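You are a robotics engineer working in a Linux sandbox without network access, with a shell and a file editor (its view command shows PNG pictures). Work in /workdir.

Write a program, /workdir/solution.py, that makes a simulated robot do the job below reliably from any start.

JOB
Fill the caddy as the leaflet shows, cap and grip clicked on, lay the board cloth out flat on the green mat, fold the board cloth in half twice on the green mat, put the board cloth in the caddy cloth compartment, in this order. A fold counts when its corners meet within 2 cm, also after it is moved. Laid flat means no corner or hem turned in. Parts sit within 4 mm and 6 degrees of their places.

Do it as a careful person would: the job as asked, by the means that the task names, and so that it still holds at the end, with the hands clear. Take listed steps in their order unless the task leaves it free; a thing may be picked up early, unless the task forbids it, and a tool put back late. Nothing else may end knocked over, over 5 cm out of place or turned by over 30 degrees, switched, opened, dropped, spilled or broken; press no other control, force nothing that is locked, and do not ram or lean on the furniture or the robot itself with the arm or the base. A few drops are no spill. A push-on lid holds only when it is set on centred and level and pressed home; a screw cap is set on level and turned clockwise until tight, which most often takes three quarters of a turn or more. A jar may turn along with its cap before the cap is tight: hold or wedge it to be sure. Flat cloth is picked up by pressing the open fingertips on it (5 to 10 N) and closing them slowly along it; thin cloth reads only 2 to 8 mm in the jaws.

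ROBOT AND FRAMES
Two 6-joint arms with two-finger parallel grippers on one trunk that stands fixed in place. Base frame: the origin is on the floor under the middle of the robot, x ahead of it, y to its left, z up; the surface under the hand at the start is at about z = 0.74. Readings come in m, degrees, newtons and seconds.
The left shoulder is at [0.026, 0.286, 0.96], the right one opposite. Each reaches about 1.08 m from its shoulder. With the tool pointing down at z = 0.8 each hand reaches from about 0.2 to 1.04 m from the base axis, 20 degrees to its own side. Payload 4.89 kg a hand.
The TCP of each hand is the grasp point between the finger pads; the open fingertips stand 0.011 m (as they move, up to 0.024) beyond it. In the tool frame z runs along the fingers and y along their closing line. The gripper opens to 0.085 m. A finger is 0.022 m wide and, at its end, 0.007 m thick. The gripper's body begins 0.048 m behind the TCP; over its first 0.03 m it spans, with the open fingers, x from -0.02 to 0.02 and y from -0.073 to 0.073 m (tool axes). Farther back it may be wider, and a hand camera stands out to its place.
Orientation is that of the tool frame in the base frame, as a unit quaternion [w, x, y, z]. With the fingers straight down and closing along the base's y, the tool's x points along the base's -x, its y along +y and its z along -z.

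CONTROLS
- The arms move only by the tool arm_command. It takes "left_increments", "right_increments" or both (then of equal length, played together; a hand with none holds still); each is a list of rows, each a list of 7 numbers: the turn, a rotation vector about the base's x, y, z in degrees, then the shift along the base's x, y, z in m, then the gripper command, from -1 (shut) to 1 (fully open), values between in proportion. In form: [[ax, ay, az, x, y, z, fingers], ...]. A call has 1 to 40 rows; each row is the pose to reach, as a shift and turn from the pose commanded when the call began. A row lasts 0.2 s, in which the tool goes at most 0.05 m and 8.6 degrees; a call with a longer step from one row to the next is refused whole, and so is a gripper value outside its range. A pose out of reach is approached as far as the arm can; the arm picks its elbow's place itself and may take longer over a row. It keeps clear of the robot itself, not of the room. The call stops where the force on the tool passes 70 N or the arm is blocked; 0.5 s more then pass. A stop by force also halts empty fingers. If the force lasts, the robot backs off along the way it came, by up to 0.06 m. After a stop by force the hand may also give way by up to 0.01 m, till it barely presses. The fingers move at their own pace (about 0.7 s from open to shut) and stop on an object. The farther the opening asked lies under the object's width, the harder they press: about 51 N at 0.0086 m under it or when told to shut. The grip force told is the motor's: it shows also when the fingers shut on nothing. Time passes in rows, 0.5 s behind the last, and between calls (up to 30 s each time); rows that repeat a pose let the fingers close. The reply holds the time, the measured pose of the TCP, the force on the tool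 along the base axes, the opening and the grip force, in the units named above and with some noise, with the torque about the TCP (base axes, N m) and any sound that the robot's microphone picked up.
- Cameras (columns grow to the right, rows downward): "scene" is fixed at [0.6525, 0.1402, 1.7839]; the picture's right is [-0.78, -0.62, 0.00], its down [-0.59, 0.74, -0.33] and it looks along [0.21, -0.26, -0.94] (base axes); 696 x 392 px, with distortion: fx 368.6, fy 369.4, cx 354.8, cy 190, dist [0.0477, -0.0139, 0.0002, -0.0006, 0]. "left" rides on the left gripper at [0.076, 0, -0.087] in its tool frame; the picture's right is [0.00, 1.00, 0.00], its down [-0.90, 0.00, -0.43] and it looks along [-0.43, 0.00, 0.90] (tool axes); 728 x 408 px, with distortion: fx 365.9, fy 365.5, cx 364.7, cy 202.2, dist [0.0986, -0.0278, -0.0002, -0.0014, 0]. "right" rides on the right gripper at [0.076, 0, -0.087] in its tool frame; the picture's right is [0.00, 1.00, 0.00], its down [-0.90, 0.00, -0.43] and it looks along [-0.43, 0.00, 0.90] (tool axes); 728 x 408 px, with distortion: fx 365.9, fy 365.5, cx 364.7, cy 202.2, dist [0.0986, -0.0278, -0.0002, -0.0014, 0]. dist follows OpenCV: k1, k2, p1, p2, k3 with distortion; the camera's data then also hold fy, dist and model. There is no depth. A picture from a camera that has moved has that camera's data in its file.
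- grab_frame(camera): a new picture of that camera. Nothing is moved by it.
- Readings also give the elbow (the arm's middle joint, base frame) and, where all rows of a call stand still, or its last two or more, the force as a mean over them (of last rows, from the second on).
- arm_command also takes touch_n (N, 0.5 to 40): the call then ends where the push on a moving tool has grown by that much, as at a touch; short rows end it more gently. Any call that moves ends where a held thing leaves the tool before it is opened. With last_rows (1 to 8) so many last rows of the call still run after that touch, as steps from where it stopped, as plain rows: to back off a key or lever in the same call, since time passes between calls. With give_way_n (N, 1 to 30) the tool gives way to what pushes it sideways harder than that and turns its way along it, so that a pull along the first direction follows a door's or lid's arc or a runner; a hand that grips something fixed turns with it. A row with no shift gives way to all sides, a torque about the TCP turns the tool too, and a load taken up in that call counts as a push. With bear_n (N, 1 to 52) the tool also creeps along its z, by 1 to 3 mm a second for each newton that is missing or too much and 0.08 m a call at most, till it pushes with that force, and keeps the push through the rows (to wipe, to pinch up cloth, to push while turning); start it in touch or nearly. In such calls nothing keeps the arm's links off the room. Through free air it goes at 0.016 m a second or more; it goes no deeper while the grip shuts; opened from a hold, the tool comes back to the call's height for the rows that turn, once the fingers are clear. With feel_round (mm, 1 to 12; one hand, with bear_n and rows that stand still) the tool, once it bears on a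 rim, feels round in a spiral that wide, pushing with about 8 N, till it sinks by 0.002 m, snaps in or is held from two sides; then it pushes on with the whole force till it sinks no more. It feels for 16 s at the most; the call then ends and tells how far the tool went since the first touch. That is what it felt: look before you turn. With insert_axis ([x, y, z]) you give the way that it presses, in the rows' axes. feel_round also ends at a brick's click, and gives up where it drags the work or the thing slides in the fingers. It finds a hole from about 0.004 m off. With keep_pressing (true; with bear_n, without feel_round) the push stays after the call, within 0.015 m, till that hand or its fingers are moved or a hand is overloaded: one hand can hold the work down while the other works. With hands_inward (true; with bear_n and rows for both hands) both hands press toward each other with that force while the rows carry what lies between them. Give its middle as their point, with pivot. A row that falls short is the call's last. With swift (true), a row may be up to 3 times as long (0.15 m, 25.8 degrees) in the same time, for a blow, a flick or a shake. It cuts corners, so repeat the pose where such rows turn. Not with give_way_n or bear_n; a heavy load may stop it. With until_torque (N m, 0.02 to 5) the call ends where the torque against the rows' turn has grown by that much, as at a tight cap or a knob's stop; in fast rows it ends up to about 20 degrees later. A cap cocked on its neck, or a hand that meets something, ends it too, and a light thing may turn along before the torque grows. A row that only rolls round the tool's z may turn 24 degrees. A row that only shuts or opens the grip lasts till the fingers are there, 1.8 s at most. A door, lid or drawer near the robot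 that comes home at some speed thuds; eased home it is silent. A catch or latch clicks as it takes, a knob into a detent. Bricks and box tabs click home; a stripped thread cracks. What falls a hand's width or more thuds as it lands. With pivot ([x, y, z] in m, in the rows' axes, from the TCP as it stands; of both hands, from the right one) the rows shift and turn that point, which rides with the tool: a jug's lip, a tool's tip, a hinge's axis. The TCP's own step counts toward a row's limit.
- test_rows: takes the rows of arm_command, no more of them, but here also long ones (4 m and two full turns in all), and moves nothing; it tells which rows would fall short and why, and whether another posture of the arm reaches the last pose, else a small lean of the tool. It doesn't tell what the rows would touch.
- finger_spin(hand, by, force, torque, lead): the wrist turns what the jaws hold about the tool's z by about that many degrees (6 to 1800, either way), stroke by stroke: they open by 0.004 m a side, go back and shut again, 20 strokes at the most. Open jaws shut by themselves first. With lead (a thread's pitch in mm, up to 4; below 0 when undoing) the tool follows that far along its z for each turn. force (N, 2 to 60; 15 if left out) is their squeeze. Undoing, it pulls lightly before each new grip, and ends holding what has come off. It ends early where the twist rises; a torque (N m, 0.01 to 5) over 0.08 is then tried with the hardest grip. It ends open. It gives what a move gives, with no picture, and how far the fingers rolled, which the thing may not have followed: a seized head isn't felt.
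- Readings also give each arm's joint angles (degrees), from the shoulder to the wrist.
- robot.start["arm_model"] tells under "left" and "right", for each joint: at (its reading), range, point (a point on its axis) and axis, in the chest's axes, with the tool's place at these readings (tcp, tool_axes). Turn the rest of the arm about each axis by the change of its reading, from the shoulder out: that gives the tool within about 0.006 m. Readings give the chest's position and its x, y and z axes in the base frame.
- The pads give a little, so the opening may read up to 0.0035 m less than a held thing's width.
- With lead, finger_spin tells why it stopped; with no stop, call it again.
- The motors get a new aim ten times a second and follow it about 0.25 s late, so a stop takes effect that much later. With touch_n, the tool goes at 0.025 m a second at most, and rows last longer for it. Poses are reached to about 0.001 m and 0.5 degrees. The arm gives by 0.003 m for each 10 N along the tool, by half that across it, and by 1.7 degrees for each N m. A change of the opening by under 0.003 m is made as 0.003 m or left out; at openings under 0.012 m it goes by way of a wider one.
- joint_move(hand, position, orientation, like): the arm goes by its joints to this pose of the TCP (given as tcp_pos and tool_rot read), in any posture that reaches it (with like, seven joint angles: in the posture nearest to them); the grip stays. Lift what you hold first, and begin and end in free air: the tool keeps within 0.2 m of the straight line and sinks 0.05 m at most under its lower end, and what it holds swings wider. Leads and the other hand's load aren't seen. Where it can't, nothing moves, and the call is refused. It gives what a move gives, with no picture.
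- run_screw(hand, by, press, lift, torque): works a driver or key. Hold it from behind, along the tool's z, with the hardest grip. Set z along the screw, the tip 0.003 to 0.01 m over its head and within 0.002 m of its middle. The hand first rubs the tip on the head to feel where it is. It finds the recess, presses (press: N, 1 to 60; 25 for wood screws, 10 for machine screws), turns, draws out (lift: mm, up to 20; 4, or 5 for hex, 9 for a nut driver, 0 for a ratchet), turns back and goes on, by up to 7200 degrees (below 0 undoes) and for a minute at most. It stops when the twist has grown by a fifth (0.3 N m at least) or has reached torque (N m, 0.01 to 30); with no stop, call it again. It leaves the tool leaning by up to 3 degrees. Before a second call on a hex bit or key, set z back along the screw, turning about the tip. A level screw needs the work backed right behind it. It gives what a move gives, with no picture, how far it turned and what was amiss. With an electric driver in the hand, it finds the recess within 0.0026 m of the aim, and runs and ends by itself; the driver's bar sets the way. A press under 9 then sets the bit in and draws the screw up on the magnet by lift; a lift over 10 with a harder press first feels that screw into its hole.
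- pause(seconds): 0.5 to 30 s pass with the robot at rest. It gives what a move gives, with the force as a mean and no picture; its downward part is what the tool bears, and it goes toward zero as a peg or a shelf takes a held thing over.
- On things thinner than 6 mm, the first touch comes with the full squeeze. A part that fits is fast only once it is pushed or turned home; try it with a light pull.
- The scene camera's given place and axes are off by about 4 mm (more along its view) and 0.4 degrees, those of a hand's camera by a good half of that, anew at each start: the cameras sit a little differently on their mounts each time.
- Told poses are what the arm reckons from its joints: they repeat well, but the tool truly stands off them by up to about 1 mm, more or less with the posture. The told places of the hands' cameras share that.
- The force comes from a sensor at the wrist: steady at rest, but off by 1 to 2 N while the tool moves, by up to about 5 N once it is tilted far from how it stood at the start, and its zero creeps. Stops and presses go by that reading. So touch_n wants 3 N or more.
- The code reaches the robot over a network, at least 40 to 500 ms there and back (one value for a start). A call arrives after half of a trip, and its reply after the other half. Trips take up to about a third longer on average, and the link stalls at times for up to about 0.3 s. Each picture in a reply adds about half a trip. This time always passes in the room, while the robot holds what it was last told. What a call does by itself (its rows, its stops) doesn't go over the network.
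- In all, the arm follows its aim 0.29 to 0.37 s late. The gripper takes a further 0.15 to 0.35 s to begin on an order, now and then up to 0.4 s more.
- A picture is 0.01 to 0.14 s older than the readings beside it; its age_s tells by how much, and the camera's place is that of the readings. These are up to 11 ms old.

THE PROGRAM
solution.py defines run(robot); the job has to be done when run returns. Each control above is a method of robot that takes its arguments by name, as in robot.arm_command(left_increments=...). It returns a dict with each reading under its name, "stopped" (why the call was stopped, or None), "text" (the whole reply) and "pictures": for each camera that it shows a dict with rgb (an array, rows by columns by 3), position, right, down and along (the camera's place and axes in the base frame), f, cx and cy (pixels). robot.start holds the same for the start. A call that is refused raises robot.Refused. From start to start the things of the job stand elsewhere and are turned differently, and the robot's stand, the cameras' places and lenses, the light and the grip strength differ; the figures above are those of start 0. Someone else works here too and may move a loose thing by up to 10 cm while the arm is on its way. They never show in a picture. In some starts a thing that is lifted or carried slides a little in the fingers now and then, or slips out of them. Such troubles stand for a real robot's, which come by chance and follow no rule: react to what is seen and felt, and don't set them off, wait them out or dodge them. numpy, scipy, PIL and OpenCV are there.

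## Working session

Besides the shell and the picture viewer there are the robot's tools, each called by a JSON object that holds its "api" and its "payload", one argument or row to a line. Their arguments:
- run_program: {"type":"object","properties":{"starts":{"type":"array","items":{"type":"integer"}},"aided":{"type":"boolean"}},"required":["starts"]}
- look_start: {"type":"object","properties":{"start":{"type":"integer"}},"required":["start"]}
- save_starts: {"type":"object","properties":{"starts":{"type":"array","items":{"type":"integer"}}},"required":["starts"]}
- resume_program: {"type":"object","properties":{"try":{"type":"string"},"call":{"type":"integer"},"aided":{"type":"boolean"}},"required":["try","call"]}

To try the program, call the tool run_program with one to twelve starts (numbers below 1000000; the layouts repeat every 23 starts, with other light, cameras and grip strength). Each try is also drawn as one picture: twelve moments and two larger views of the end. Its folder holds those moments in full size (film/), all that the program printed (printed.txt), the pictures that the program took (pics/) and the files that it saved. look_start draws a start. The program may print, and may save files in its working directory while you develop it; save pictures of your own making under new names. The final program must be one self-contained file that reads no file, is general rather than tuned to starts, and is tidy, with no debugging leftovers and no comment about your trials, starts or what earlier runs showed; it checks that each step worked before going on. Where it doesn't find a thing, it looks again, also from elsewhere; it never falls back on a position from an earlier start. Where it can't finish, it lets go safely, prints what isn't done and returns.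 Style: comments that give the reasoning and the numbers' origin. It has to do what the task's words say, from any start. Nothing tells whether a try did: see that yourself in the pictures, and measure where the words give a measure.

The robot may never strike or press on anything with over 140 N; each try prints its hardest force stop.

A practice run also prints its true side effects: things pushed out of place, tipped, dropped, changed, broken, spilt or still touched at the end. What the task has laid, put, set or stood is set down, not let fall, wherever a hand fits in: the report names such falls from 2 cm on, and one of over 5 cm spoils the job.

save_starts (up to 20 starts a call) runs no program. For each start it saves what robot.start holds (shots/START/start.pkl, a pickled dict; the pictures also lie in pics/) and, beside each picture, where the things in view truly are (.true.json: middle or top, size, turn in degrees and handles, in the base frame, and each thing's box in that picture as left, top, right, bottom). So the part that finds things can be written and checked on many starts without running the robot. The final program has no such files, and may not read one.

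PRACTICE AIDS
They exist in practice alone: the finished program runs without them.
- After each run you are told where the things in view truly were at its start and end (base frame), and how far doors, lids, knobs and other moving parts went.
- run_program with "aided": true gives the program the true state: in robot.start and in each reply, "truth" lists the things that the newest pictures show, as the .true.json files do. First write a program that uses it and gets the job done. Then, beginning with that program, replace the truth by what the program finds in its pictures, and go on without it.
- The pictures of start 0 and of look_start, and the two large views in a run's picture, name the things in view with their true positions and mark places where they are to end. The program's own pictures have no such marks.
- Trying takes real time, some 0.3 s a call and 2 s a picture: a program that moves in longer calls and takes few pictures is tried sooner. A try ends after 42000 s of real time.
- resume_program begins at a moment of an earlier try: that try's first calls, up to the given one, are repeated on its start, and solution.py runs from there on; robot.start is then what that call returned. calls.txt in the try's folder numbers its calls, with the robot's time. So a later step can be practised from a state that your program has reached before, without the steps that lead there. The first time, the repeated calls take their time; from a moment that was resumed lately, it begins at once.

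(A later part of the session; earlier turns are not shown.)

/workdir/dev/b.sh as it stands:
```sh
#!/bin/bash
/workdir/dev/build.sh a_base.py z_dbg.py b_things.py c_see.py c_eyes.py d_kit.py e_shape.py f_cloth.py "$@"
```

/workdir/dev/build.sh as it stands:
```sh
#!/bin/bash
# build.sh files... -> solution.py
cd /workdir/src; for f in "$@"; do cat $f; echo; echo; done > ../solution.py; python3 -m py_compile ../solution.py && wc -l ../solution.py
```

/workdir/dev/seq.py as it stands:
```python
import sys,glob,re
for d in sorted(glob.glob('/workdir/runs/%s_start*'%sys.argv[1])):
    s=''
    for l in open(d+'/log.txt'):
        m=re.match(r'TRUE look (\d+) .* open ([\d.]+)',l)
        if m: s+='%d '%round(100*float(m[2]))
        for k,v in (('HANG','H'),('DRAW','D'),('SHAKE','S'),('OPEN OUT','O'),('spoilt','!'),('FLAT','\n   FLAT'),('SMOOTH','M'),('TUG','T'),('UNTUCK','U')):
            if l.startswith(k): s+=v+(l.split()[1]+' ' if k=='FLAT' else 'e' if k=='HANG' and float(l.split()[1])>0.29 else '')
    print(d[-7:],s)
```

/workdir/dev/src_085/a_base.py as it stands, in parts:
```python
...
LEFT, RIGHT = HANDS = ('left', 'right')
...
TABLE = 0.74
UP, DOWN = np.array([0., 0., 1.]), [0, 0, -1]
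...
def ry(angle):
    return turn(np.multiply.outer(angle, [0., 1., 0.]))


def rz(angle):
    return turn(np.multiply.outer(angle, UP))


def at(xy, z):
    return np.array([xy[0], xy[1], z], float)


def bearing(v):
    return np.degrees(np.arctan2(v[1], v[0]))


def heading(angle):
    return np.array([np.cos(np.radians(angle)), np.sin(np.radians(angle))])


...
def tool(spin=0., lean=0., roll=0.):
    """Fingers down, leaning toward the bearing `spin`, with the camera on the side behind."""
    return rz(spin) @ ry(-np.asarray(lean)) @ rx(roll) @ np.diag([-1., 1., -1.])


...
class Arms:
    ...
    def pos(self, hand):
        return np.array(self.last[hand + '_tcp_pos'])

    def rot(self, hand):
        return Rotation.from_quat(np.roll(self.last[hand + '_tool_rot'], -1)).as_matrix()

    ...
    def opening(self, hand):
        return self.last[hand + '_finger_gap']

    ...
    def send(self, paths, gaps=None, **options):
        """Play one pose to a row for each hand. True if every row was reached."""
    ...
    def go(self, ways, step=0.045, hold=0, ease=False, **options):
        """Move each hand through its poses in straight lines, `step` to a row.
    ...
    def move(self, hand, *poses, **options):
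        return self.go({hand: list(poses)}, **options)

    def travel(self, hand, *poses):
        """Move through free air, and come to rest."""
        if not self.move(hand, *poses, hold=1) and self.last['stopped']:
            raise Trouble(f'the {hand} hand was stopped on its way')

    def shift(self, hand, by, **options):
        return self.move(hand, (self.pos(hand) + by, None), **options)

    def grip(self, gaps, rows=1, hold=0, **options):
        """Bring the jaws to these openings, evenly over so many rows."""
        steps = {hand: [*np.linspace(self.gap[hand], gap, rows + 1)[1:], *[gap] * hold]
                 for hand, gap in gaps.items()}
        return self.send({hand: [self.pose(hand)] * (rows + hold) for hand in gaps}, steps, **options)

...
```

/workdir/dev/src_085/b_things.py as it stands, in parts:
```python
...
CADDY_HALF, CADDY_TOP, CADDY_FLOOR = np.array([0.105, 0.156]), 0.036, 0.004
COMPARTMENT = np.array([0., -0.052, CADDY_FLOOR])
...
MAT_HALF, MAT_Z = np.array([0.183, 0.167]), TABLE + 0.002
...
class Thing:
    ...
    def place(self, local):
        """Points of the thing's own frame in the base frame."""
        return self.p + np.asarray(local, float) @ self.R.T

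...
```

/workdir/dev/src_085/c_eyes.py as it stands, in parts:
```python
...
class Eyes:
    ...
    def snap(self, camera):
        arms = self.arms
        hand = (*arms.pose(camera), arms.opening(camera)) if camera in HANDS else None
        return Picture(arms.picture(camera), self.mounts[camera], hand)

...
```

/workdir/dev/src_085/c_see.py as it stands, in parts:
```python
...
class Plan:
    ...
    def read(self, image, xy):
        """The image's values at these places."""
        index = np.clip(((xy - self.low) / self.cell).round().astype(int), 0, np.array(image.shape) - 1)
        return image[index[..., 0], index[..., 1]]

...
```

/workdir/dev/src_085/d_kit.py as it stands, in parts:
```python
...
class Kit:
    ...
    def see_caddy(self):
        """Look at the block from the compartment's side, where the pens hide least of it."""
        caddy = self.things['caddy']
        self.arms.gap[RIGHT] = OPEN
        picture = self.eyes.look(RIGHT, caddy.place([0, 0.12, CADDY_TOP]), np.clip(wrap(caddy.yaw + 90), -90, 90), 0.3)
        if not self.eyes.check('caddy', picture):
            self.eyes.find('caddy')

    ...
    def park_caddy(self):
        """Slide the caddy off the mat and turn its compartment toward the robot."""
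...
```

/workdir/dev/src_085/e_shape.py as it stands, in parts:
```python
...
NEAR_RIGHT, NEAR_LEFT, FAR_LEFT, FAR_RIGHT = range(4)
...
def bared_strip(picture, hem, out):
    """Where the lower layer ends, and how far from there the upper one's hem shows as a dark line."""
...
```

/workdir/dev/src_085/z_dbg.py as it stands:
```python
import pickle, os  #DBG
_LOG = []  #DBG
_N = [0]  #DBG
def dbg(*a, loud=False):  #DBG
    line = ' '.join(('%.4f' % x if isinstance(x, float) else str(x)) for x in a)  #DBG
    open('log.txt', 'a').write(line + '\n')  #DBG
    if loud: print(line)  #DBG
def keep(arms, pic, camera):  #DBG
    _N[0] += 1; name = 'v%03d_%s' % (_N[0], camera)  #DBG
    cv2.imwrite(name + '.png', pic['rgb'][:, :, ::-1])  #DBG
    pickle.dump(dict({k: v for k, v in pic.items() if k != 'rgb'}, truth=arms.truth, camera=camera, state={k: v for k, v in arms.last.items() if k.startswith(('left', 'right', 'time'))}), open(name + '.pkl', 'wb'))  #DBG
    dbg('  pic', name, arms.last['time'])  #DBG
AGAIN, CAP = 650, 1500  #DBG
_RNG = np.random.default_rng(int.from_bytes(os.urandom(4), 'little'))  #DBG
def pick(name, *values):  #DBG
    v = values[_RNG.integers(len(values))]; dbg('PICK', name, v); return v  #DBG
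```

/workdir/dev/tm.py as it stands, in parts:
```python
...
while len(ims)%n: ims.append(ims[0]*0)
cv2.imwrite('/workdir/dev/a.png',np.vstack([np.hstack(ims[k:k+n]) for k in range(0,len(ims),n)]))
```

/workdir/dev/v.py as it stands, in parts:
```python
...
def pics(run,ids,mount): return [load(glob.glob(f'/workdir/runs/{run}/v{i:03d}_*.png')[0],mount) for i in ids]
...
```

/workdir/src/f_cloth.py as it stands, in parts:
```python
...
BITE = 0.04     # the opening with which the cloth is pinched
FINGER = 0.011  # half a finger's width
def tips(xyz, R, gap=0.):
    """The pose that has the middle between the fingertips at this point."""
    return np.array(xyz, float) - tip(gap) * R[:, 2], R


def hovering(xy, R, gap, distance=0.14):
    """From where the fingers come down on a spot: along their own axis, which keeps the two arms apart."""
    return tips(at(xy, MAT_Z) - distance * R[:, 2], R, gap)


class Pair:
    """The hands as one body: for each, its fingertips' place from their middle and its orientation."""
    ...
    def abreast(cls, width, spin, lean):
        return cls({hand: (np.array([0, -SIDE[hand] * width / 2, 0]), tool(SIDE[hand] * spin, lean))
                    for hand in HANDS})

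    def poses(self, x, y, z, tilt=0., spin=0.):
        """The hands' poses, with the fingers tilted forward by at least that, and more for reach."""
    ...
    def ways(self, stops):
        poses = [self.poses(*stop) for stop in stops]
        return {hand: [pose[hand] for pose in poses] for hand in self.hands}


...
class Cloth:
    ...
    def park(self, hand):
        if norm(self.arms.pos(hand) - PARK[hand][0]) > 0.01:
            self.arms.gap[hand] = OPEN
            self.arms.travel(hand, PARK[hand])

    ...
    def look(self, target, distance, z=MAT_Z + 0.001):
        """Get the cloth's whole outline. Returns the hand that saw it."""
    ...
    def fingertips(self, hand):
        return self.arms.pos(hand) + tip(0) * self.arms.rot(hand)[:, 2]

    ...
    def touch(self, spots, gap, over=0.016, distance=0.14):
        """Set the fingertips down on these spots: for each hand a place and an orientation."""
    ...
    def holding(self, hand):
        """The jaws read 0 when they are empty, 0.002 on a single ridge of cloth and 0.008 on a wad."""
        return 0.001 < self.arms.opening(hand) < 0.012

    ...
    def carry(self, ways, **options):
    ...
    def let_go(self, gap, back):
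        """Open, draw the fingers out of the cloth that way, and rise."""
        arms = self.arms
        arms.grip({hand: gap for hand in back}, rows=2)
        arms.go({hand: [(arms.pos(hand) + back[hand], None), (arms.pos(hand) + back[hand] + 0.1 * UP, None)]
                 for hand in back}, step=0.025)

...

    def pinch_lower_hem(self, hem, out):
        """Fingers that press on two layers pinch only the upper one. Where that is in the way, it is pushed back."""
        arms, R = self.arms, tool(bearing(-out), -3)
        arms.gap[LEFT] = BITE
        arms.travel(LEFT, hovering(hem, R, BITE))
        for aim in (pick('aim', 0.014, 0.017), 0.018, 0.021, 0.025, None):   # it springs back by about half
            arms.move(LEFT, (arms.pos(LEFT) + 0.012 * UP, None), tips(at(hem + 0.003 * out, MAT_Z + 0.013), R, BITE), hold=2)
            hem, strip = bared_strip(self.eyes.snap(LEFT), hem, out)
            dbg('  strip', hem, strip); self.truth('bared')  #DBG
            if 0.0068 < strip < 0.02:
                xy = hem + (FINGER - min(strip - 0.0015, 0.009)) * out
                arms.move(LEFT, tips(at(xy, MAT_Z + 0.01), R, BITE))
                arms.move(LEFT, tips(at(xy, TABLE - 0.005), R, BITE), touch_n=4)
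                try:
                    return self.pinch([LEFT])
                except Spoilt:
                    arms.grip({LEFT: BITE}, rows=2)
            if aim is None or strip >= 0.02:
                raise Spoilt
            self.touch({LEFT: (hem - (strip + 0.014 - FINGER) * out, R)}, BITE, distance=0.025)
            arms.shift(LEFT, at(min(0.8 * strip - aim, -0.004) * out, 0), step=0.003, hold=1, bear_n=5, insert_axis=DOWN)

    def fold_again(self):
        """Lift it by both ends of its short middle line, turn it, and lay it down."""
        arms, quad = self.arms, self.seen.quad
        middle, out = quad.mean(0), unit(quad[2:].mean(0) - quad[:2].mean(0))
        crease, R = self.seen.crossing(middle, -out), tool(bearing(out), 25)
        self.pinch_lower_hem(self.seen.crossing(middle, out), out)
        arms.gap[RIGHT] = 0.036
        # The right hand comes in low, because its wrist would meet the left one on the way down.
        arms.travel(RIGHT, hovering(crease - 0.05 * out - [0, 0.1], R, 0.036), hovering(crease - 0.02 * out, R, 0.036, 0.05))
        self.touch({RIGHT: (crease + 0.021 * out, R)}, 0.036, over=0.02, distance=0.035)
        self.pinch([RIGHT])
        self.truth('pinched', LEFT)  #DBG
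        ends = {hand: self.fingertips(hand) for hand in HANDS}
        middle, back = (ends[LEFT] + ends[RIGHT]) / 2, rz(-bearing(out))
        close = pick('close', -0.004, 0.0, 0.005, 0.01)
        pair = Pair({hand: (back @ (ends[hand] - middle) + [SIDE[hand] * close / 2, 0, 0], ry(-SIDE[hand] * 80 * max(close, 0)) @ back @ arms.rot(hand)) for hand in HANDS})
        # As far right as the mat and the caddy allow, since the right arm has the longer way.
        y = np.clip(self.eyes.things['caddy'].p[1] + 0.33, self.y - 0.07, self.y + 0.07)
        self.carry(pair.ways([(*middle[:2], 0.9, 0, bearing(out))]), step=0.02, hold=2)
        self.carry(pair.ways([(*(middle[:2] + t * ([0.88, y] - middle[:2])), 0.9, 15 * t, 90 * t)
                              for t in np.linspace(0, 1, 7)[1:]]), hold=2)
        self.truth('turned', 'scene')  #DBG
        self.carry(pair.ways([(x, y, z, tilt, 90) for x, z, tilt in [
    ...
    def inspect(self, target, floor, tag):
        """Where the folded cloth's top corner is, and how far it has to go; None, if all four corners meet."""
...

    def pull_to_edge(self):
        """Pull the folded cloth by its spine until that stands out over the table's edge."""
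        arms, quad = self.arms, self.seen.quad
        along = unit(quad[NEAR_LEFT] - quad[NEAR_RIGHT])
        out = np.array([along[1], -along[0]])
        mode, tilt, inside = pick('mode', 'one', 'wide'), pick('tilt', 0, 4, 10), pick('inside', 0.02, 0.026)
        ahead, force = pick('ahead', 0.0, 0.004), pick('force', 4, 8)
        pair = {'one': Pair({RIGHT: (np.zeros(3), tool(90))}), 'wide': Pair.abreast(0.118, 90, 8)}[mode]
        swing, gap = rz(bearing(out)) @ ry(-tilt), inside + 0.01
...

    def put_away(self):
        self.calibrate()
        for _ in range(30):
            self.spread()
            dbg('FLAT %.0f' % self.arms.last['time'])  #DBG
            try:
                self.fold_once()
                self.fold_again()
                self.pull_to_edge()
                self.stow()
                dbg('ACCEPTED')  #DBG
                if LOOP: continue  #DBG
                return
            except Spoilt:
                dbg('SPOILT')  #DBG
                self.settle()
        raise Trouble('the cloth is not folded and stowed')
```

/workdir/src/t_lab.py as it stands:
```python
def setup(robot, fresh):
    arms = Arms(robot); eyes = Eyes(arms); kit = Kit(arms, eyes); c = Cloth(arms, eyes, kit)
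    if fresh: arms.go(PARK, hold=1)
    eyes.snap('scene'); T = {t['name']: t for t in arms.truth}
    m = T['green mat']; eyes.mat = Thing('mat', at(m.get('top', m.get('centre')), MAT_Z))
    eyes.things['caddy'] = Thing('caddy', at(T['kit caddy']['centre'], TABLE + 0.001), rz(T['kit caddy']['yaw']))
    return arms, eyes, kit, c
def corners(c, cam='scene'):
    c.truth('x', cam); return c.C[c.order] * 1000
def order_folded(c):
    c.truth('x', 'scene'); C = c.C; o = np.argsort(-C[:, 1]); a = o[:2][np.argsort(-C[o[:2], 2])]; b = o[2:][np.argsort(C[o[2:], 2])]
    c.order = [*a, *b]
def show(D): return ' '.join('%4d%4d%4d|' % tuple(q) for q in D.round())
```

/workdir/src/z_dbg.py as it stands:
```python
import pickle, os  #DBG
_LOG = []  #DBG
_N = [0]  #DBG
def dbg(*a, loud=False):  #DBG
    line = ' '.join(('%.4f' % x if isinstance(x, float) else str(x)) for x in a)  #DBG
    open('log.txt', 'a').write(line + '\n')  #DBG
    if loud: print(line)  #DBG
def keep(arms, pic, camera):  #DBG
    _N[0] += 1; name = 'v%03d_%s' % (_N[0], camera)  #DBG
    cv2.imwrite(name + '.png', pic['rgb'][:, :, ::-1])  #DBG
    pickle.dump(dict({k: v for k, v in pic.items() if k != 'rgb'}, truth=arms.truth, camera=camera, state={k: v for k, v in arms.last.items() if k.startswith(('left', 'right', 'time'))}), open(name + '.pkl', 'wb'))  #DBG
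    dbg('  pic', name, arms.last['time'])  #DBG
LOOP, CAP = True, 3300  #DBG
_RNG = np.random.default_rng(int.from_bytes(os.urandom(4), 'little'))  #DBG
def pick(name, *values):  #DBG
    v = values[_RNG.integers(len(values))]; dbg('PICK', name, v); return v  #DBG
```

```bash
cd /workdir; grep -n " 6[1-6][0-9].[0-9] s" runs/087_start81/calls.txt | tr '\n' ';'; head -3 runs/087_start81/calls.txt; python3 dev/seq.py 087
```

```text
310:310 612.2 s arm_command;311:311 612.3 s grab_frame;312:312 615.1 s arm_command;313:313 615.3 s grab_frame;314:314 617.0 s arm_command;315:315 621.1 s arm_command;316:316 625.5 s arm_command;317:317 625.6 s grab_frame;318:318 630.6 s arm_command;319:319 632.3 s arm_command;320:320 634.0 s arm_command;321:321 638.3 s arm_command;322:322 641.4 s arm_command;323:323 645.2 s arm_command;324:324 646.9 s arm_command;325:325 648.9 s arm_command;326:326 653.8 s arm_command;327:327 657.6 s arm_command;328:328 657.7 s grab_frame;329:329 658.1 s grab_frame;330:330 658.3 s grab_frame;331:331 663.0 s arm_command;332:332 664.6 s arm_command;333:333 668.8 s arm_command;334:334 668.9 s grab_frame;1 1.9 s arm_command
2 4.3 s arm_command
3 4.4 s grab_frame
start81 21 O65 H75 H77 77 D100 H78 78 D100 52 
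```

```bash
cd /workdir; cat > src/t_x.py <<'EOF'
def run(robot):
    arms, eyes, kit, c = setup(robot, False); c.order = [1, 0, 3, 2]
    D0 = corners(c); hem = D0[:, :2].mean(0) / 1000; print(show(D0))
    for spin, lean, force, way in ((0, 33, 4, (-1, 0)), (0, 33, 4, (1, 0)), (90, 33, 4, (-1, 0)), (90, 33, 4, (1, 0)), (90, 33, 12, (-1, 0)), (90, 33, 12, (1, 0)), (0, 0, 4, (-1, 0)), (0, 0, 4, (1, 0))):
        D0 = corners(c); R = tool(-spin, lean)
        c.touch({LEFT: (hem + [-0.03, 0.1] + FINGER * heading(-spin), R)}, 0.02, distance=0.05)
        f0 = arms.force(LEFT)
        arms.shift(LEFT, at(0.008 * np.array(way), 0), step=0.003, hold=2, bear_n=force, insert_axis=DOWN)
        f = arms.force(LEFT)
        arms.shift(LEFT, 0.03 * UP)
        print('slide', spin, lean, force, way, f, show(corners(c) - D0))
    for dy, lean, force in ((0.09, 33, 4), (0, 45, 8), (-0.09, 33, 2)):
        D0 = corners(c); R = tool(0, lean)
        c.touch({LEFT: (hem + [FINGER - 0.025, dy], R)}, 0.04, distance=0.05)
        arms.grip({LEFT: 0}, rows=12, hold=2, bear_n=force, insert_axis=DOWN)
        g = arms.opening(LEFT); D1 = corners(c, LEFT)
        arms.shift(LEFT, 0.004 * UP); arms.grip({LEFT: 0.04}, rows=2); arms.shift(LEFT, 0.04 * UP)
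        print(lean, force, 'gap', g, show(D1 - D0), ' after', show(corners(c, LEFT) - D0))
EOF
dev/b.sh t_lab.py t_x.py
```

```text
2279 ../solution.py
```

{"api": "resume_program", "payload": {
  "try": "087_start81",
  "call": 327,
  "aided": true
}}

```text
start 81: the program ran to its end; ended at 783 s after 77 calls; force stops 0; side effects: none; picture: runs/088_start81/film.png
truly, at the start (base frame, m): kit caddy middle [0.853, -0.157, 0.76], turned 156.0 degrees; kit pen middle [0.945, -0.478, 0.812], turned -90.0 degrees; kit pen middle [0.945, -0.386, 0.812], turned -90.0 degrees; kit pen middle [0.945, -0.524, 0.812], turned -90.0 degrees; kit pen middle [0.945, -0.432, 0.812], turned -90.0 degrees; cleaner bottle middle [1.102, -0.404, 0.798], turned 13.0 degrees; eraser pad middle [0.718, -0.5, 0.751], turned -18.0 degrees; spray cap middle [0.838, -0.606, 0.755], turned 59.0 degrees; eraser grip middle [0.686, -0.398, 0.751], turned -14.0 degrees; board cloth middle [0.832, 0.259, 0.759], its own corners [[0.74, 0.218, 0.743], [0.835, 0.244, 0.741], [0.939, 0.362, 0.741], [0.846, 0.171, 0.755]], 21% lying open; green mat top [0.835, 0.058, 0.742], turned -90.0 degrees; caddy cloth compartment top [0.874, -0.11, 0.746], turned 156.0 degrees
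truly, at the end (base frame, m): kit caddy middle [0.755, -0.301, 0.758], turned -91.0 degrees; kit pen middle [0.89, -0.221, 0.812], turned 35.0 degrees; kit pen middle [0.89, -0.257, 0.812], turned 40.0 degrees; kit pen middle [0.889, -0.293, 0.812], turned 26.0 degrees; kit pen middle [0.888, -0.33, 0.812], turned 20.0 degrees; cleaner bottle middle [0.857, -0.377, 0.803], turned 136.0 degrees; eraser pad middle [0.837, -0.269, 0.782], turned 89.0 degrees; spray cap middle [0.857, -0.377, 0.851], turned -163.0 degrees; eraser grip middle [0.837, -0.269, 0.797], turned 89.0 degrees; board cloth middle [0.775, 0.065, 0.746], its own corners [[0.828, 0.207, 0.743], [0.843, 0.204, 0.743], [0.867, -0.059, 0.744], [0.835, -0.084, 0.744]], 51% lying open; green mat top [0.835, 0.058, 0.742], turned -90.0 degrees; caddy cloth compartment top [0.703, -0.301, 0.744], turned -91.0 degrees; leaflet middle [1.179, -0.097, 0.873], turned -95.0 degrees
 835 206 745|  833 209 744|  835 -87 744|  831 -90 745|
slide 0 33 4 (-1, 0) [1.42 2.91 3.55]   -2  -2   0|    0   0  -1|    0   0   0|    1   1   0|
slide 0 33 4 (1, 0) [-1.84  2.7   3.6 ]    6   1   0|    0   0   1|    0   0   0|    0   0   0|
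slide 90 33 4 (-1, 0) [1.28 2.44 3.89]   -5  -2  -1|   -4  -1   0|    0   0   0|    0   0   0|
slide 90 33 4 (1, 0) [-2.94  2.72  4.08]    6   0  -1|    0   0   0|    0   0   0|    0  -1   0|
slide 90 33 12 (-1, 0) [ 5.16  1.72 10.33]   -6   0   0|   -5   1   0|    0   1   0|    0   1   0|
slide 90 33 12 (1, 0) [-6.7   2.66 10.63]    5   0   0|    0  -1  -1|    0  -1   0|    0   0   0|
slide 0 0 4 (-1, 0) [0.9  1.88 3.87]   -4   1   0|    1   0   1|    0   1   0|    0   0   0|
slide 0 0 4 (1, 0) [-2.48  0.83  4.24]    5   0   0|    0   0  -1|    0  -1   0|    0   0   0|
33 4 gap 0.0021    0 -12   4|    2  -3   0|    0   2   1|   24  20  -2|  after    0   1   0|    2  -1   0|    0   2   1|   24  20  -2|
45 8 gap 0.0036    3  -1   0|    1   0   0|    0   0   0|   14  23   0|  after    3  -1   0|    1   0   0|    0   0  -1|   19  27   0|
33 2 gap 0.0024    0   0   0|    0   0   0|    1   1   0|   -9 -14   6|  after    0   0   0|    0   0   0|    0   1   0|   -8 -17   1|
```

```bash
cd /workdir; cat > dev/x.py <<'EOF'
s=open('/workdir/src/f_cloth.py').read()
a=s.index('    def pinch_lower_hem'); b=s.index("    def fold_again")
s=s[:a]+'''    def bare_lower_hem(self, hem, out, R):
        """Push the upper layer back by a few millimetres. Returns where the lower one ends, and how much of it shows."""
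        arms = self.arms
        for push in (0.008, 0.01, 0.012, 0.015, 0.018, 0.022, None):   # it springs back by about half
            arms.move(LEFT, (arms.pos(LEFT) + 0.012 * UP, None), tips(at(hem + 0.003 * out, MAT_Z + 0.013), R, BITE), hold=2)
            hem, strip = bared_strip(self.eyes.snap(LEFT), hem, out)
            dbg('  strip', hem, strip, loud=LAB); self.truth('bared')  #DBG
            if 0.0038 < strip < 0.012:
                return hem, strip
            if push is None or strip >= 0.012:
                raise Spoilt
            self.touch({LEFT: (hem - (strip + 0.014 - FINGER) * out, R)}, BITE, distance=0.025)
            arms.shift(LEFT, at((strip - push) * out, 0), step=0.003, hold=1, bear_n=5, insert_axis=DOWN)

    def pinch_hems(self, hem, out):
        """Fingers that press on two layers pinch only the upper one; a ridge in the lower one raises both."""
        arms, R = self.arms, tool(bearing(-out), -3)
        arms.gap[LEFT] = BITE
        arms.travel(LEFT, hovering(hem, R, BITE))
        hem, strip = self.bare_lower_hem(hem, out, R)
        lean = pick('lean', *LEANS)
        edge, leaning = hem - min(0.0008 + strip / 2, 0.005) * out, tool(bearing(-out), -lean)
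        xy, z = edge + FINGER * heading(lean)[0] * out, FINGER * heading(lean)[1]
        arms.move(LEFT, tips(at(xy, MAT_Z + z + 0.008), leaning, BITE), hold=1)
        arms.move(LEFT, tips(at(xy, TABLE + z - 0.005), leaning, BITE), touch_n=4)
        self.truth('set', LEFT)  #DBG
        for rows, force in ((5, 8), (3, 4)):
            arms.grip({LEFT: 0}, rows=rows, hold=2, bear_n=force, insert_axis=DOWN)
            if arms.opening(LEFT) < 0.0055: break
        dbg('  ridge', arms.opening(LEFT), loud=LAB); self.truth('ridge', LEFT)  #DBG
        arms.shift(LEFT, 0.005 * UP, step=0.003)
        arms.grip({LEFT: 0.03}, rows=2)
        inside = hem - (strip + 0.012) * out
        arms.move(LEFT, (arms.pos(LEFT) + 0.015 * UP, None), tips(at(inside, MAT_Z + 0.022), R, 0.03), tips(at(inside, MAT_Z + 0.0055), R, 0.01), step=0.01, hold=1)
        self.truth('astride', LEFT)  #DBG
        arms.grip({LEFT: 0}, rows=4, hold=2)
        dbg('  regrip', arms.opening(LEFT), arms.force(LEFT), loud=LAB); self.truth('regrip', LEFT)  #DBG
        if not self.holding(LEFT):
            raise Spoilt

'''+s[b:]
s=s.replace("self.pinch_lower_hem(","self.pinch_hems(").replace("pick('close', -0.004, 0.0, 0.005, 0.01)","0.002")
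open('/workdir/src/f_cloth.py','w').write(s)
EOF
python3 dev/x.py; echo "LAB, LEANS = False, (8, 40)  #DBG" >> src/z_dbg.py
cat > src/t_x.py <<'EOF'
LAB, LEANS = True, (40,)
def run(robot):
    arms, eyes, kit, c = setup(robot, False); c.order = [1, 0, 3, 2]
    eyes.mounts[LEFT] = np.array([0.0027, 0.0015, 0.0095, -0.179, -0.0528, -0.1461])
    old = c.truth
    def truth(tag, cam=None):
        d = old(tag, cam)
        if tag not in ('look', 'x') and len(c.C): D = c.C[c.order] * 1000; print('%-8s' % tag, show(D - (D.mean(0) if d[-1] < 0.1 else [800, 0, 742])), round(1000 * d[-1]))
        return d
    c.truth = truth
    c.look([0.77, c.y], 0.42)
    c.fold_again()
EOF
dev/b.sh t_lab.py t_x.py
```

```text
2292 ../solution.py
```

{"api": "resume_program", "payload": {
  "try": "087_start81",
  "call": 327,
  "aided": true
}}

```text
start 81: the program ran to its end; ended at 757 s after 42 calls; force stops 0; side effects: none; picture: runs/089_start81/film.png
truly, at the start (base frame, m): kit caddy middle [0.853, -0.157, 0.76], turned 156.0 degrees; kit pen middle [0.945, -0.478, 0.812], turned -90.0 degrees; kit pen middle [0.945, -0.386, 0.812], turned -90.0 degrees; kit pen middle [0.945, -0.524, 0.812], turned -90.0 degrees; kit pen middle [0.945, -0.432, 0.812], turned -90.0 degrees; cleaner bottle middle [1.102, -0.404, 0.798], turned 13.0 degrees; eraser pad middle [0.718, -0.5, 0.751], turned -18.0 degrees; spray cap middle [0.838, -0.606, 0.755], turned 59.0 degrees; eraser grip middle [0.686, -0.398, 0.751], turned -14.0 degrees; board cloth middle [0.832, 0.259, 0.759], its own corners [[0.74, 0.218, 0.743], [0.835, 0.244, 0.741], [0.939, 0.362, 0.741], [0.846, 0.171, 0.755]], 21% lying open; green mat top [0.835, 0.058, 0.742], turned -90.0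 degrees; caddy cloth compartment top [0.874, -0.11, 0.746], turned 156.0 degrees
truly, at the end (base frame, m): kit caddy middle [0.755, -0.301, 0.758], turned -91.0 degrees; kit pen middle [0.89, -0.221, 0.812], turned 35.0 degrees; kit pen middle [0.89, -0.257, 0.812], turned 40.0 degrees; kit pen middle [0.889, -0.293, 0.812], turned 26.0 degrees; kit pen middle [0.888, -0.33, 0.812], turned 20.0 degrees; cleaner bottle middle [0.857, -0.377, 0.803], turned 136.0 degrees; eraser pad middle [0.837, -0.269, 0.782], turned 89.0 degrees; spray cap middle [0.857, -0.377, 0.851], turned -163.0 degrees; eraser grip middle [0.837, -0.269, 0.797], turned 89.0 degrees; board cloth middle [0.779, 0.03, 0.746], its own corners [[0.849, 0.1, 0.744], [0.84, 0.099, 0.743], [0.845, 0.1, 0.749], [0.851, 0.103, 0.748]], 28% lying open; green mat top [0.835, 0.058, 0.742], turned -90.0 degrees; caddy cloth compartment top [0.703, -0.301, 0.744], turned -91.0 degrees; leaflet middle [1.179, -0.097, 0.873], turned -95.0 degrees
  strip [0.8402 0.0603] 0.0000
bared      35 206   3|   33 209   2|   35 -87   2|   31 -90   3| 299
  strip [0.8402 0.0603] 0.0060
bared      35 205   3|   33 209   2|   35 -87   2|   32 -89   2| 298
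set        35 205   3|   33 209   2|   35 -87   2|   32 -89   2| 298
  ridge 0.0048
ridge      46 190   3|   45 194   2|   46 -70   2|   44 -73   3| 267
astride    44 191   3|   45 193   1|   46 -70   2|   44 -73   3| 266
  regrip 0.0036 [-0.46  1.55 -0.5 ]
regrip     46 189   3|   46 192   1|   46 -70   1|   44 -73   2| 265
pinched    37 189   3|   43 193   2|   45 -71   2|   38 -72   3| 265
turned    -16  -3   4|  -11  -1  -4|    8   3  -3|   19   0   3| 35
laid       -6  -2  -3|    3   0  -2|    5   2   2|   -1   0   3| 13
FOLD2      -6  -2  -3|    3   0  -2|    5   2   2|   -1   0   3| 13
```

```bash
cd /workdir; cat > dev/pics.py <<'EOF'
import sys,cv2,glob,numpy as np
# pics.py run_start cols width n n n...
d,n,w=sys.argv[1],int(sys.argv[2]),int(sys.argv[3]); ims=[]
for k in sys.argv[4:]:
    if '_start' in k: d=k; continue
    f=glob.glob('/workdir/runs/%s/v%03d_*.png'%(d,int(k)))[0]; im=cv2.resize(cv2.imread(f),(w,w*408//728),interpolation=cv2.INTER_AREA)
    cv2.putText(im,k,(3,14),0,0.5,(255,255,0),1); ims.append(im)
while len(ims)%n: ims.append(ims[0]*0)
cv2.imwrite('/workdir/dev/a.png',np.vstack([np.hstack(ims[k:k+n]) for k in range(0,len(ims),n)]))
EOF
grep "pic v" runs/089_start81/log.txt | awk '{printf "%s ",$2}'; python3 dev/pics.py 089_start81 3 500 4 5 6 7 9 12
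```

```text
v001_scene v002_left v003_left v004_left v005_left v006_left v007_left v008_left v009_left v010_scene v011_scene v012_left v013_left v014_left 
```

View /workdir/dev/a.png

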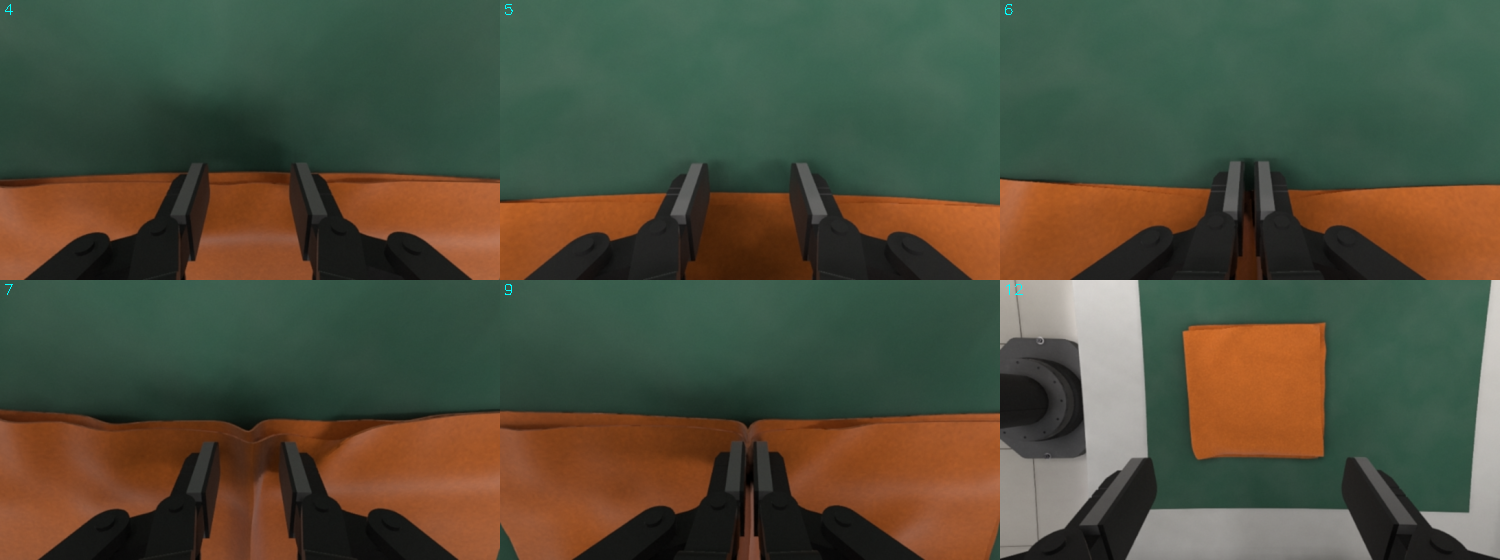

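```bash
cd /workdir; tail -1 runs/089_start81/calls.txt; cat > dev/x.py <<'EOF'
s=open('/workdir/src/f_cloth.py').read()
a=s.index('    def pull_to_edge'); b=s.index("    def put_away")
s=s[:a]+'''    def take_spine(self):
        """One finger of each hand holds the stack down, while the other sweeps its spine up against it."""
        arms, quad = self.arms, self.seen.quad
        spin = bearing(quad[NEAR_LEFT] - quad[NEAR_RIGHT]) - 90
        inside = pick('inside', *INSIDE)
        pair, gap, ahead = Pair.abreast(0.118, 90, 8), inside + 0.01, at(heading(spin), 0)
        middle = at(quad[:2].mean(0) - [0, 0.003], MAT_Z) + (inside - gap / 2) * ahead
        swing = rz(spin) @ ry(-pick('tilt', *TILTS))
        arms.go(Pair.abreast(0.22, 90, 15).poses(*middle[:2], 0.93))
        self.touch({hand: (middle + swing @ place, swing @ R) for hand, (place, R) in pair.hands.items()}, gap, over=0.02)
        shares = np.minimum(np.arange(1, 10) / 7, 1)
        arms.send({hand: [(arms.pos(hand) + gap / 2 * share * ahead, arms.rot(hand)) for share in shares] for hand in HANDS},
                  {hand: gap * (1 - shares) for hand in HANDS}, bear_n=6, insert_axis=DOWN)
        dbg('  scooped', [arms.opening(h) for h in HANDS], loud=LAB); self.truth('scooped', LEFT)  #DBG
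        x, y, _ = np.mean([self.fingertips(hand) for hand in HANDS], 0)
        self.carry(pair.ways([(x + 0.01, y, 0.79, 10, spin), (x + 0.05, y, 0.86, 15, 0), (x + 0.09, y, 0.92, 20, 0)]), step=0.02, hold=2)
        self.truth('lifted', LEFT)  #DBG
        return pair

    def stow(self):
        """Lift the folded cloth by its spine, and lay it into the compartment."""
        arms = self.arms
        self.park(LEFT)
        self.kit.see_caddy()
        self.kit.park_caddy()
        self.park(RIGHT)
        x, y = self.eyes.things['caddy'].place(COMPARTMENT)[:2]
        wall = x + 0.099
        pair = self.take_spine()
        y -= 0.003
        self.carry(pair.ways([(wall - 0.05, y, 0.92, 25)]), step=0.03, hold=2, ease=True)
        self.truth('over', LEFT)  #DBG
        V = dict(T=[(-0.05, 0.895, 28), (-0.016, 0.89, 30), (-0.02, 0.862, 30), (-0.085, 0.858, 28), (-0.125, 0.83, 28), (-0.155, 0.8, 28), (-0.17, 0.782, 28), (-0.166, 0.762, 30)],
                 B=[(-0.04, 0.975, 32), (0.03, 0.97, 42), (0.03, 0.97, 42), (0.025, 0.925, 40), (-0.03, 0.9, 35), (-0.08, 0.85, 30), (-0.13, 0.8, 30), (-0.166, 0.775, 30), (-0.166, 0.762, 30)])
        for k, v in enumerate(_RNG.permutation(list(LAYS))):
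            if k: self.carry(pair.ways([(wall - 0.12, y, 0.84, 30), (wall - 0.05, y, 0.92, 25)]), step=0.02, hold=2)
            self.carry(pair.ways([(wall + a, y, z, tilt) for a, z, tilt in V[v]]), step=0.013, hold=1)
            self.truth('lay' + v, LEFT)  #DBG
        self.let_go(0.018, {hand: np.array([-0.016, 0, 0.034]) for hand in HANDS})
        if self.inspect([x, y], TABLE + CADDY_FLOOR, 'STOWED')[1] is not None:
            raise Spoilt

'''+s[b:]
s=s.replace("                self.pull_to_edge()\n","")
open('/workdir/src/f_cloth.py','w').write(s)
EOF
cp -r src dev/src_089; python3 dev/x.py; echo "INSIDE, TILTS, LAYS = (0.026, 0.032), (4, 10), 'TB'  #DBG" >> src/z_dbg.py
python3 - <<'EOF'
s=open('/workdir/src/t_x.py').read()
s=s.replace("LAB, LEANS = True, (40,)","LAB, LEANS, INSIDE, TILTS, LAYS = True, (40,), (0.028,), (8,), 'TTTBBB'").replace("    c.look([0.77, c.y], 0.42)\n    c.fold_again()","    c.look([0.77, 0.03], 0.3, MAT_Z + 0.004)\n    c.stow()")
open('/workdir/src/t_x.py','w').write(s)
EOF
dev/b.sh t_lab.py t_x.py
```

```text
369 756.5 s grab_frame
2269 ../solution.py
```

{"api": "resume_program", "payload": {
  "try": "089_start81",
  "call": 369,
  "aided": true
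}}

```text
start 81: the program crashed; ended at 876 s after 44 calls; force stops 0; side effects: none; picture: runs/090_start81/film.png
truly, at the start (base frame, m): kit caddy middle [0.853, -0.157, 0.76], turned 156.0 degrees; kit pen middle [0.945, -0.478, 0.812], turned -90.0 degrees; kit pen middle [0.945, -0.386, 0.812], turned -90.0 degrees; kit pen middle [0.945, -0.524, 0.812], turned -90.0 degrees; kit pen middle [0.945, -0.432, 0.812], turned -90.0 degrees; cleaner bottle middle [1.102, -0.404, 0.798], turned 13.0 degrees; eraser pad middle [0.718, -0.5, 0.751], turned -18.0 degrees; spray cap middle [0.838, -0.606, 0.755], turned 59.0 degrees; eraser grip middle [0.686, -0.398, 0.751], turned -14.0 degrees; board cloth middle [0.832, 0.259, 0.759], its own corners [[0.74, 0.218, 0.743], [0.835, 0.244, 0.741], [0.939, 0.362, 0.741], [0.846, 0.171, 0.755]], 21% lying open; green mat top [0.835, 0.058, 0.742], turned -90.0 degrees; caddy cloth compartment top [0.874, -0.11, 0.746], turned 156.0 degrees
truly, at the end (base frame, m): kit caddy middle [0.755, -0.301, 0.758], turned -91.0 degrees; kit pen middle [0.89, -0.221, 0.812], turned 35.0 degrees; kit pen middle [0.89, -0.257, 0.812], turned 40.0 degrees; kit pen middle [0.889, -0.293, 0.812], turned 26.0 degrees; kit pen middle [0.888, -0.33, 0.812], turned 20.0 degrees; cleaner bottle middle [0.857, -0.377, 0.803], turned 136.0 degrees; eraser pad middle [0.837, -0.269, 0.782], turned 89.0 degrees; spray cap middle [0.857, -0.377, 0.851], turned -163.0 degrees; eraser grip middle [0.837, -0.269, 0.797], turned 89.0 degrees; board cloth middle [0.681, -0.3, 0.748], its own corners [[0.753, -0.233, 0.745], [0.744, -0.235, 0.745], [0.742, -0.22, 0.748], [0.755, -0.228, 0.746]], 27% lying open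; green mat top [0.835, 0.058, 0.742], turned -90.0 degrees; caddy cloth compartment top [0.703, -0.301, 0.744], turned -91.0 degrees; leaflet middle [1.179, -0.097, 0.873], turned -95.0 degrees
  scooped [0.0063, 0.0048]
scooped    -6  -4  -2|    6  -4  -2|    7   0   2|   -6   6   2| 16
lifted     -6  -8  -4|   -6  -2  -5|    3   0  -3|    9  10  13| 28
over       -6  -7  -4|   -5  -3  -6|    4   0  -3|    8  10  14| 28
layB       -3  -4  -2|    5  -4  -1|    6   0   1|   -7   8   3| 17
layB       -6  -3  -2|    6  -4  -2|    6   0   0|   -6   8   2| 18
layT       -9  -2  -1|    7  -5  -1|    8  -1   0|   -6   9   2| 19
layT       -9  -3  -1|    7  -5  -1|    7   0   0|   -6   9   2| 19
layB       -7  -3  -1|    2  -1   0|   10  -3  -1|   -5   6   3| 18
layT       -4  -6  -1|    4  -4  -1|    6   1   0|   -6   9   2| 17
STOWED     -4  -6  -1|    4  -4  -1|    6   1   0|   -6   9   2| 17
Traceback (most recent call last):
  File "solution.py", line 2267, in run
    c.stow()
    ~~~~~~^^
  File "solution.py", line 2221, in stow
    raise Spoilt
<run_path>.Spoilt
```

```bash
cd /workdir; wc -l src/*.py; cat src/z_dbg.py; cat src/g_run.py; cat dev/b.sh
```

```text
   281 src/a_base.py
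   154 src/b_things.py
   277 src/c_eyes.py
   235 src/c_see.py
   529 src/d_kit.py
   140 src/e_shape.py
   590 src/f_cloth.py
    19 src/g_run.py
    11 src/t_all.py
    13 src/t_cloth.py
     7 src/t_drag.py
    19 src/t_draw.py
    23 src/t_drop.py
    15 src/t_f.py
     8 src/t_kit.py
    13 src/t_lab.py
    38 src/t_lib.py
    11 src/t_res.py
    24 src/t_survey.py
    46 src/t_truth.py
    12 src/t_x.py
    18 src/z_dbg.py
  2483 total
import pickle, os  #DBG
_LOG = []  #DBG
_N = [0]  #DBG
def dbg(*a, loud=False):  #DBG
    line = ' '.join(('%.4f' % x if isinstance(x, float) else str(x)) for x in a)  #DBG
    open('log.txt', 'a').write(line + '\n')  #DBG
    if loud: print(line)  #DBG
def keep(arms, pic, camera):  #DBG
    _N[0] += 1; name = 'v%03d_%s' % (_N[0], camera)  #DBG
    cv2.imwrite(name + '.png', pic['rgb'][:, :, ::-1])  #DBG
    pickle.dump(dict({k: v for k, v in pic.items() if k != 'rgb'}, truth=arms.truth, camera=camera, state={k: v for k, v in arms.last.items() if k.startswith(('left', 'right', 'time'))}), open(name + '.pkl', 'wb'))  #DBG
    dbg('  pic', name, arms.last['time'])  #DBG
LOOP, CAP = True, 3300  #DBG
_RNG = np.random.default_rng(int.from_bytes(os.urandom(4), 'little'))  #DBG
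def pick(name, *values):  #DBG
    v = values[_RNG.integers(len(values))]; dbg('PICK', name, v); return v  #DBG
LAB, LEANS = False, (8, 40)  #DBG
INSIDE, TILTS, LAYS = (0.026, 0.032), (4, 10), 'TB'  #DBG
# ---------------------------------------------------------------- the job

def run(robot):
    arms = Arms(robot)
    eyes = Eyes(arms)
    kit = Kit(arms, eyes)
    cloth = Cloth(arms, eyes, kit)
    steps = [('filling the caddy', kit, [eyes.survey, kit.fill]),
             ('spreading, folding and stowing the cloth', cloth, [kit.park_caddy, cloth.put_away])]
    for name, worker, actions in steps:
        try:
            for action in actions:
                action()
            dbg('DONE', name, '%.0f' % arms.last['time'], loud=True)  #DBG
            pickle.dump(dict(things=[(k, t.name, t.p, t.R, [(c.name, c.p, c.R, c.sunk) for c in t.contents]) for k, t in eyes.things.items()], mounts=eyes.mounts, mat=eyes.mat.p, fixed=eyes.fixed), open('eyes.pkl', 'wb'))  #DBG
        except (Trouble, robot.Refused) as trouble:
            print(f'Not done: {name}, because {trouble}.')
            break
    arms.go(PARK)
#!/bin/bash
/workdir/dev/build.sh a_base.py z_dbg.py b_things.py c_see.py c_eyes.py d_kit.py e_shape.py f_cloth.py "$@"
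```

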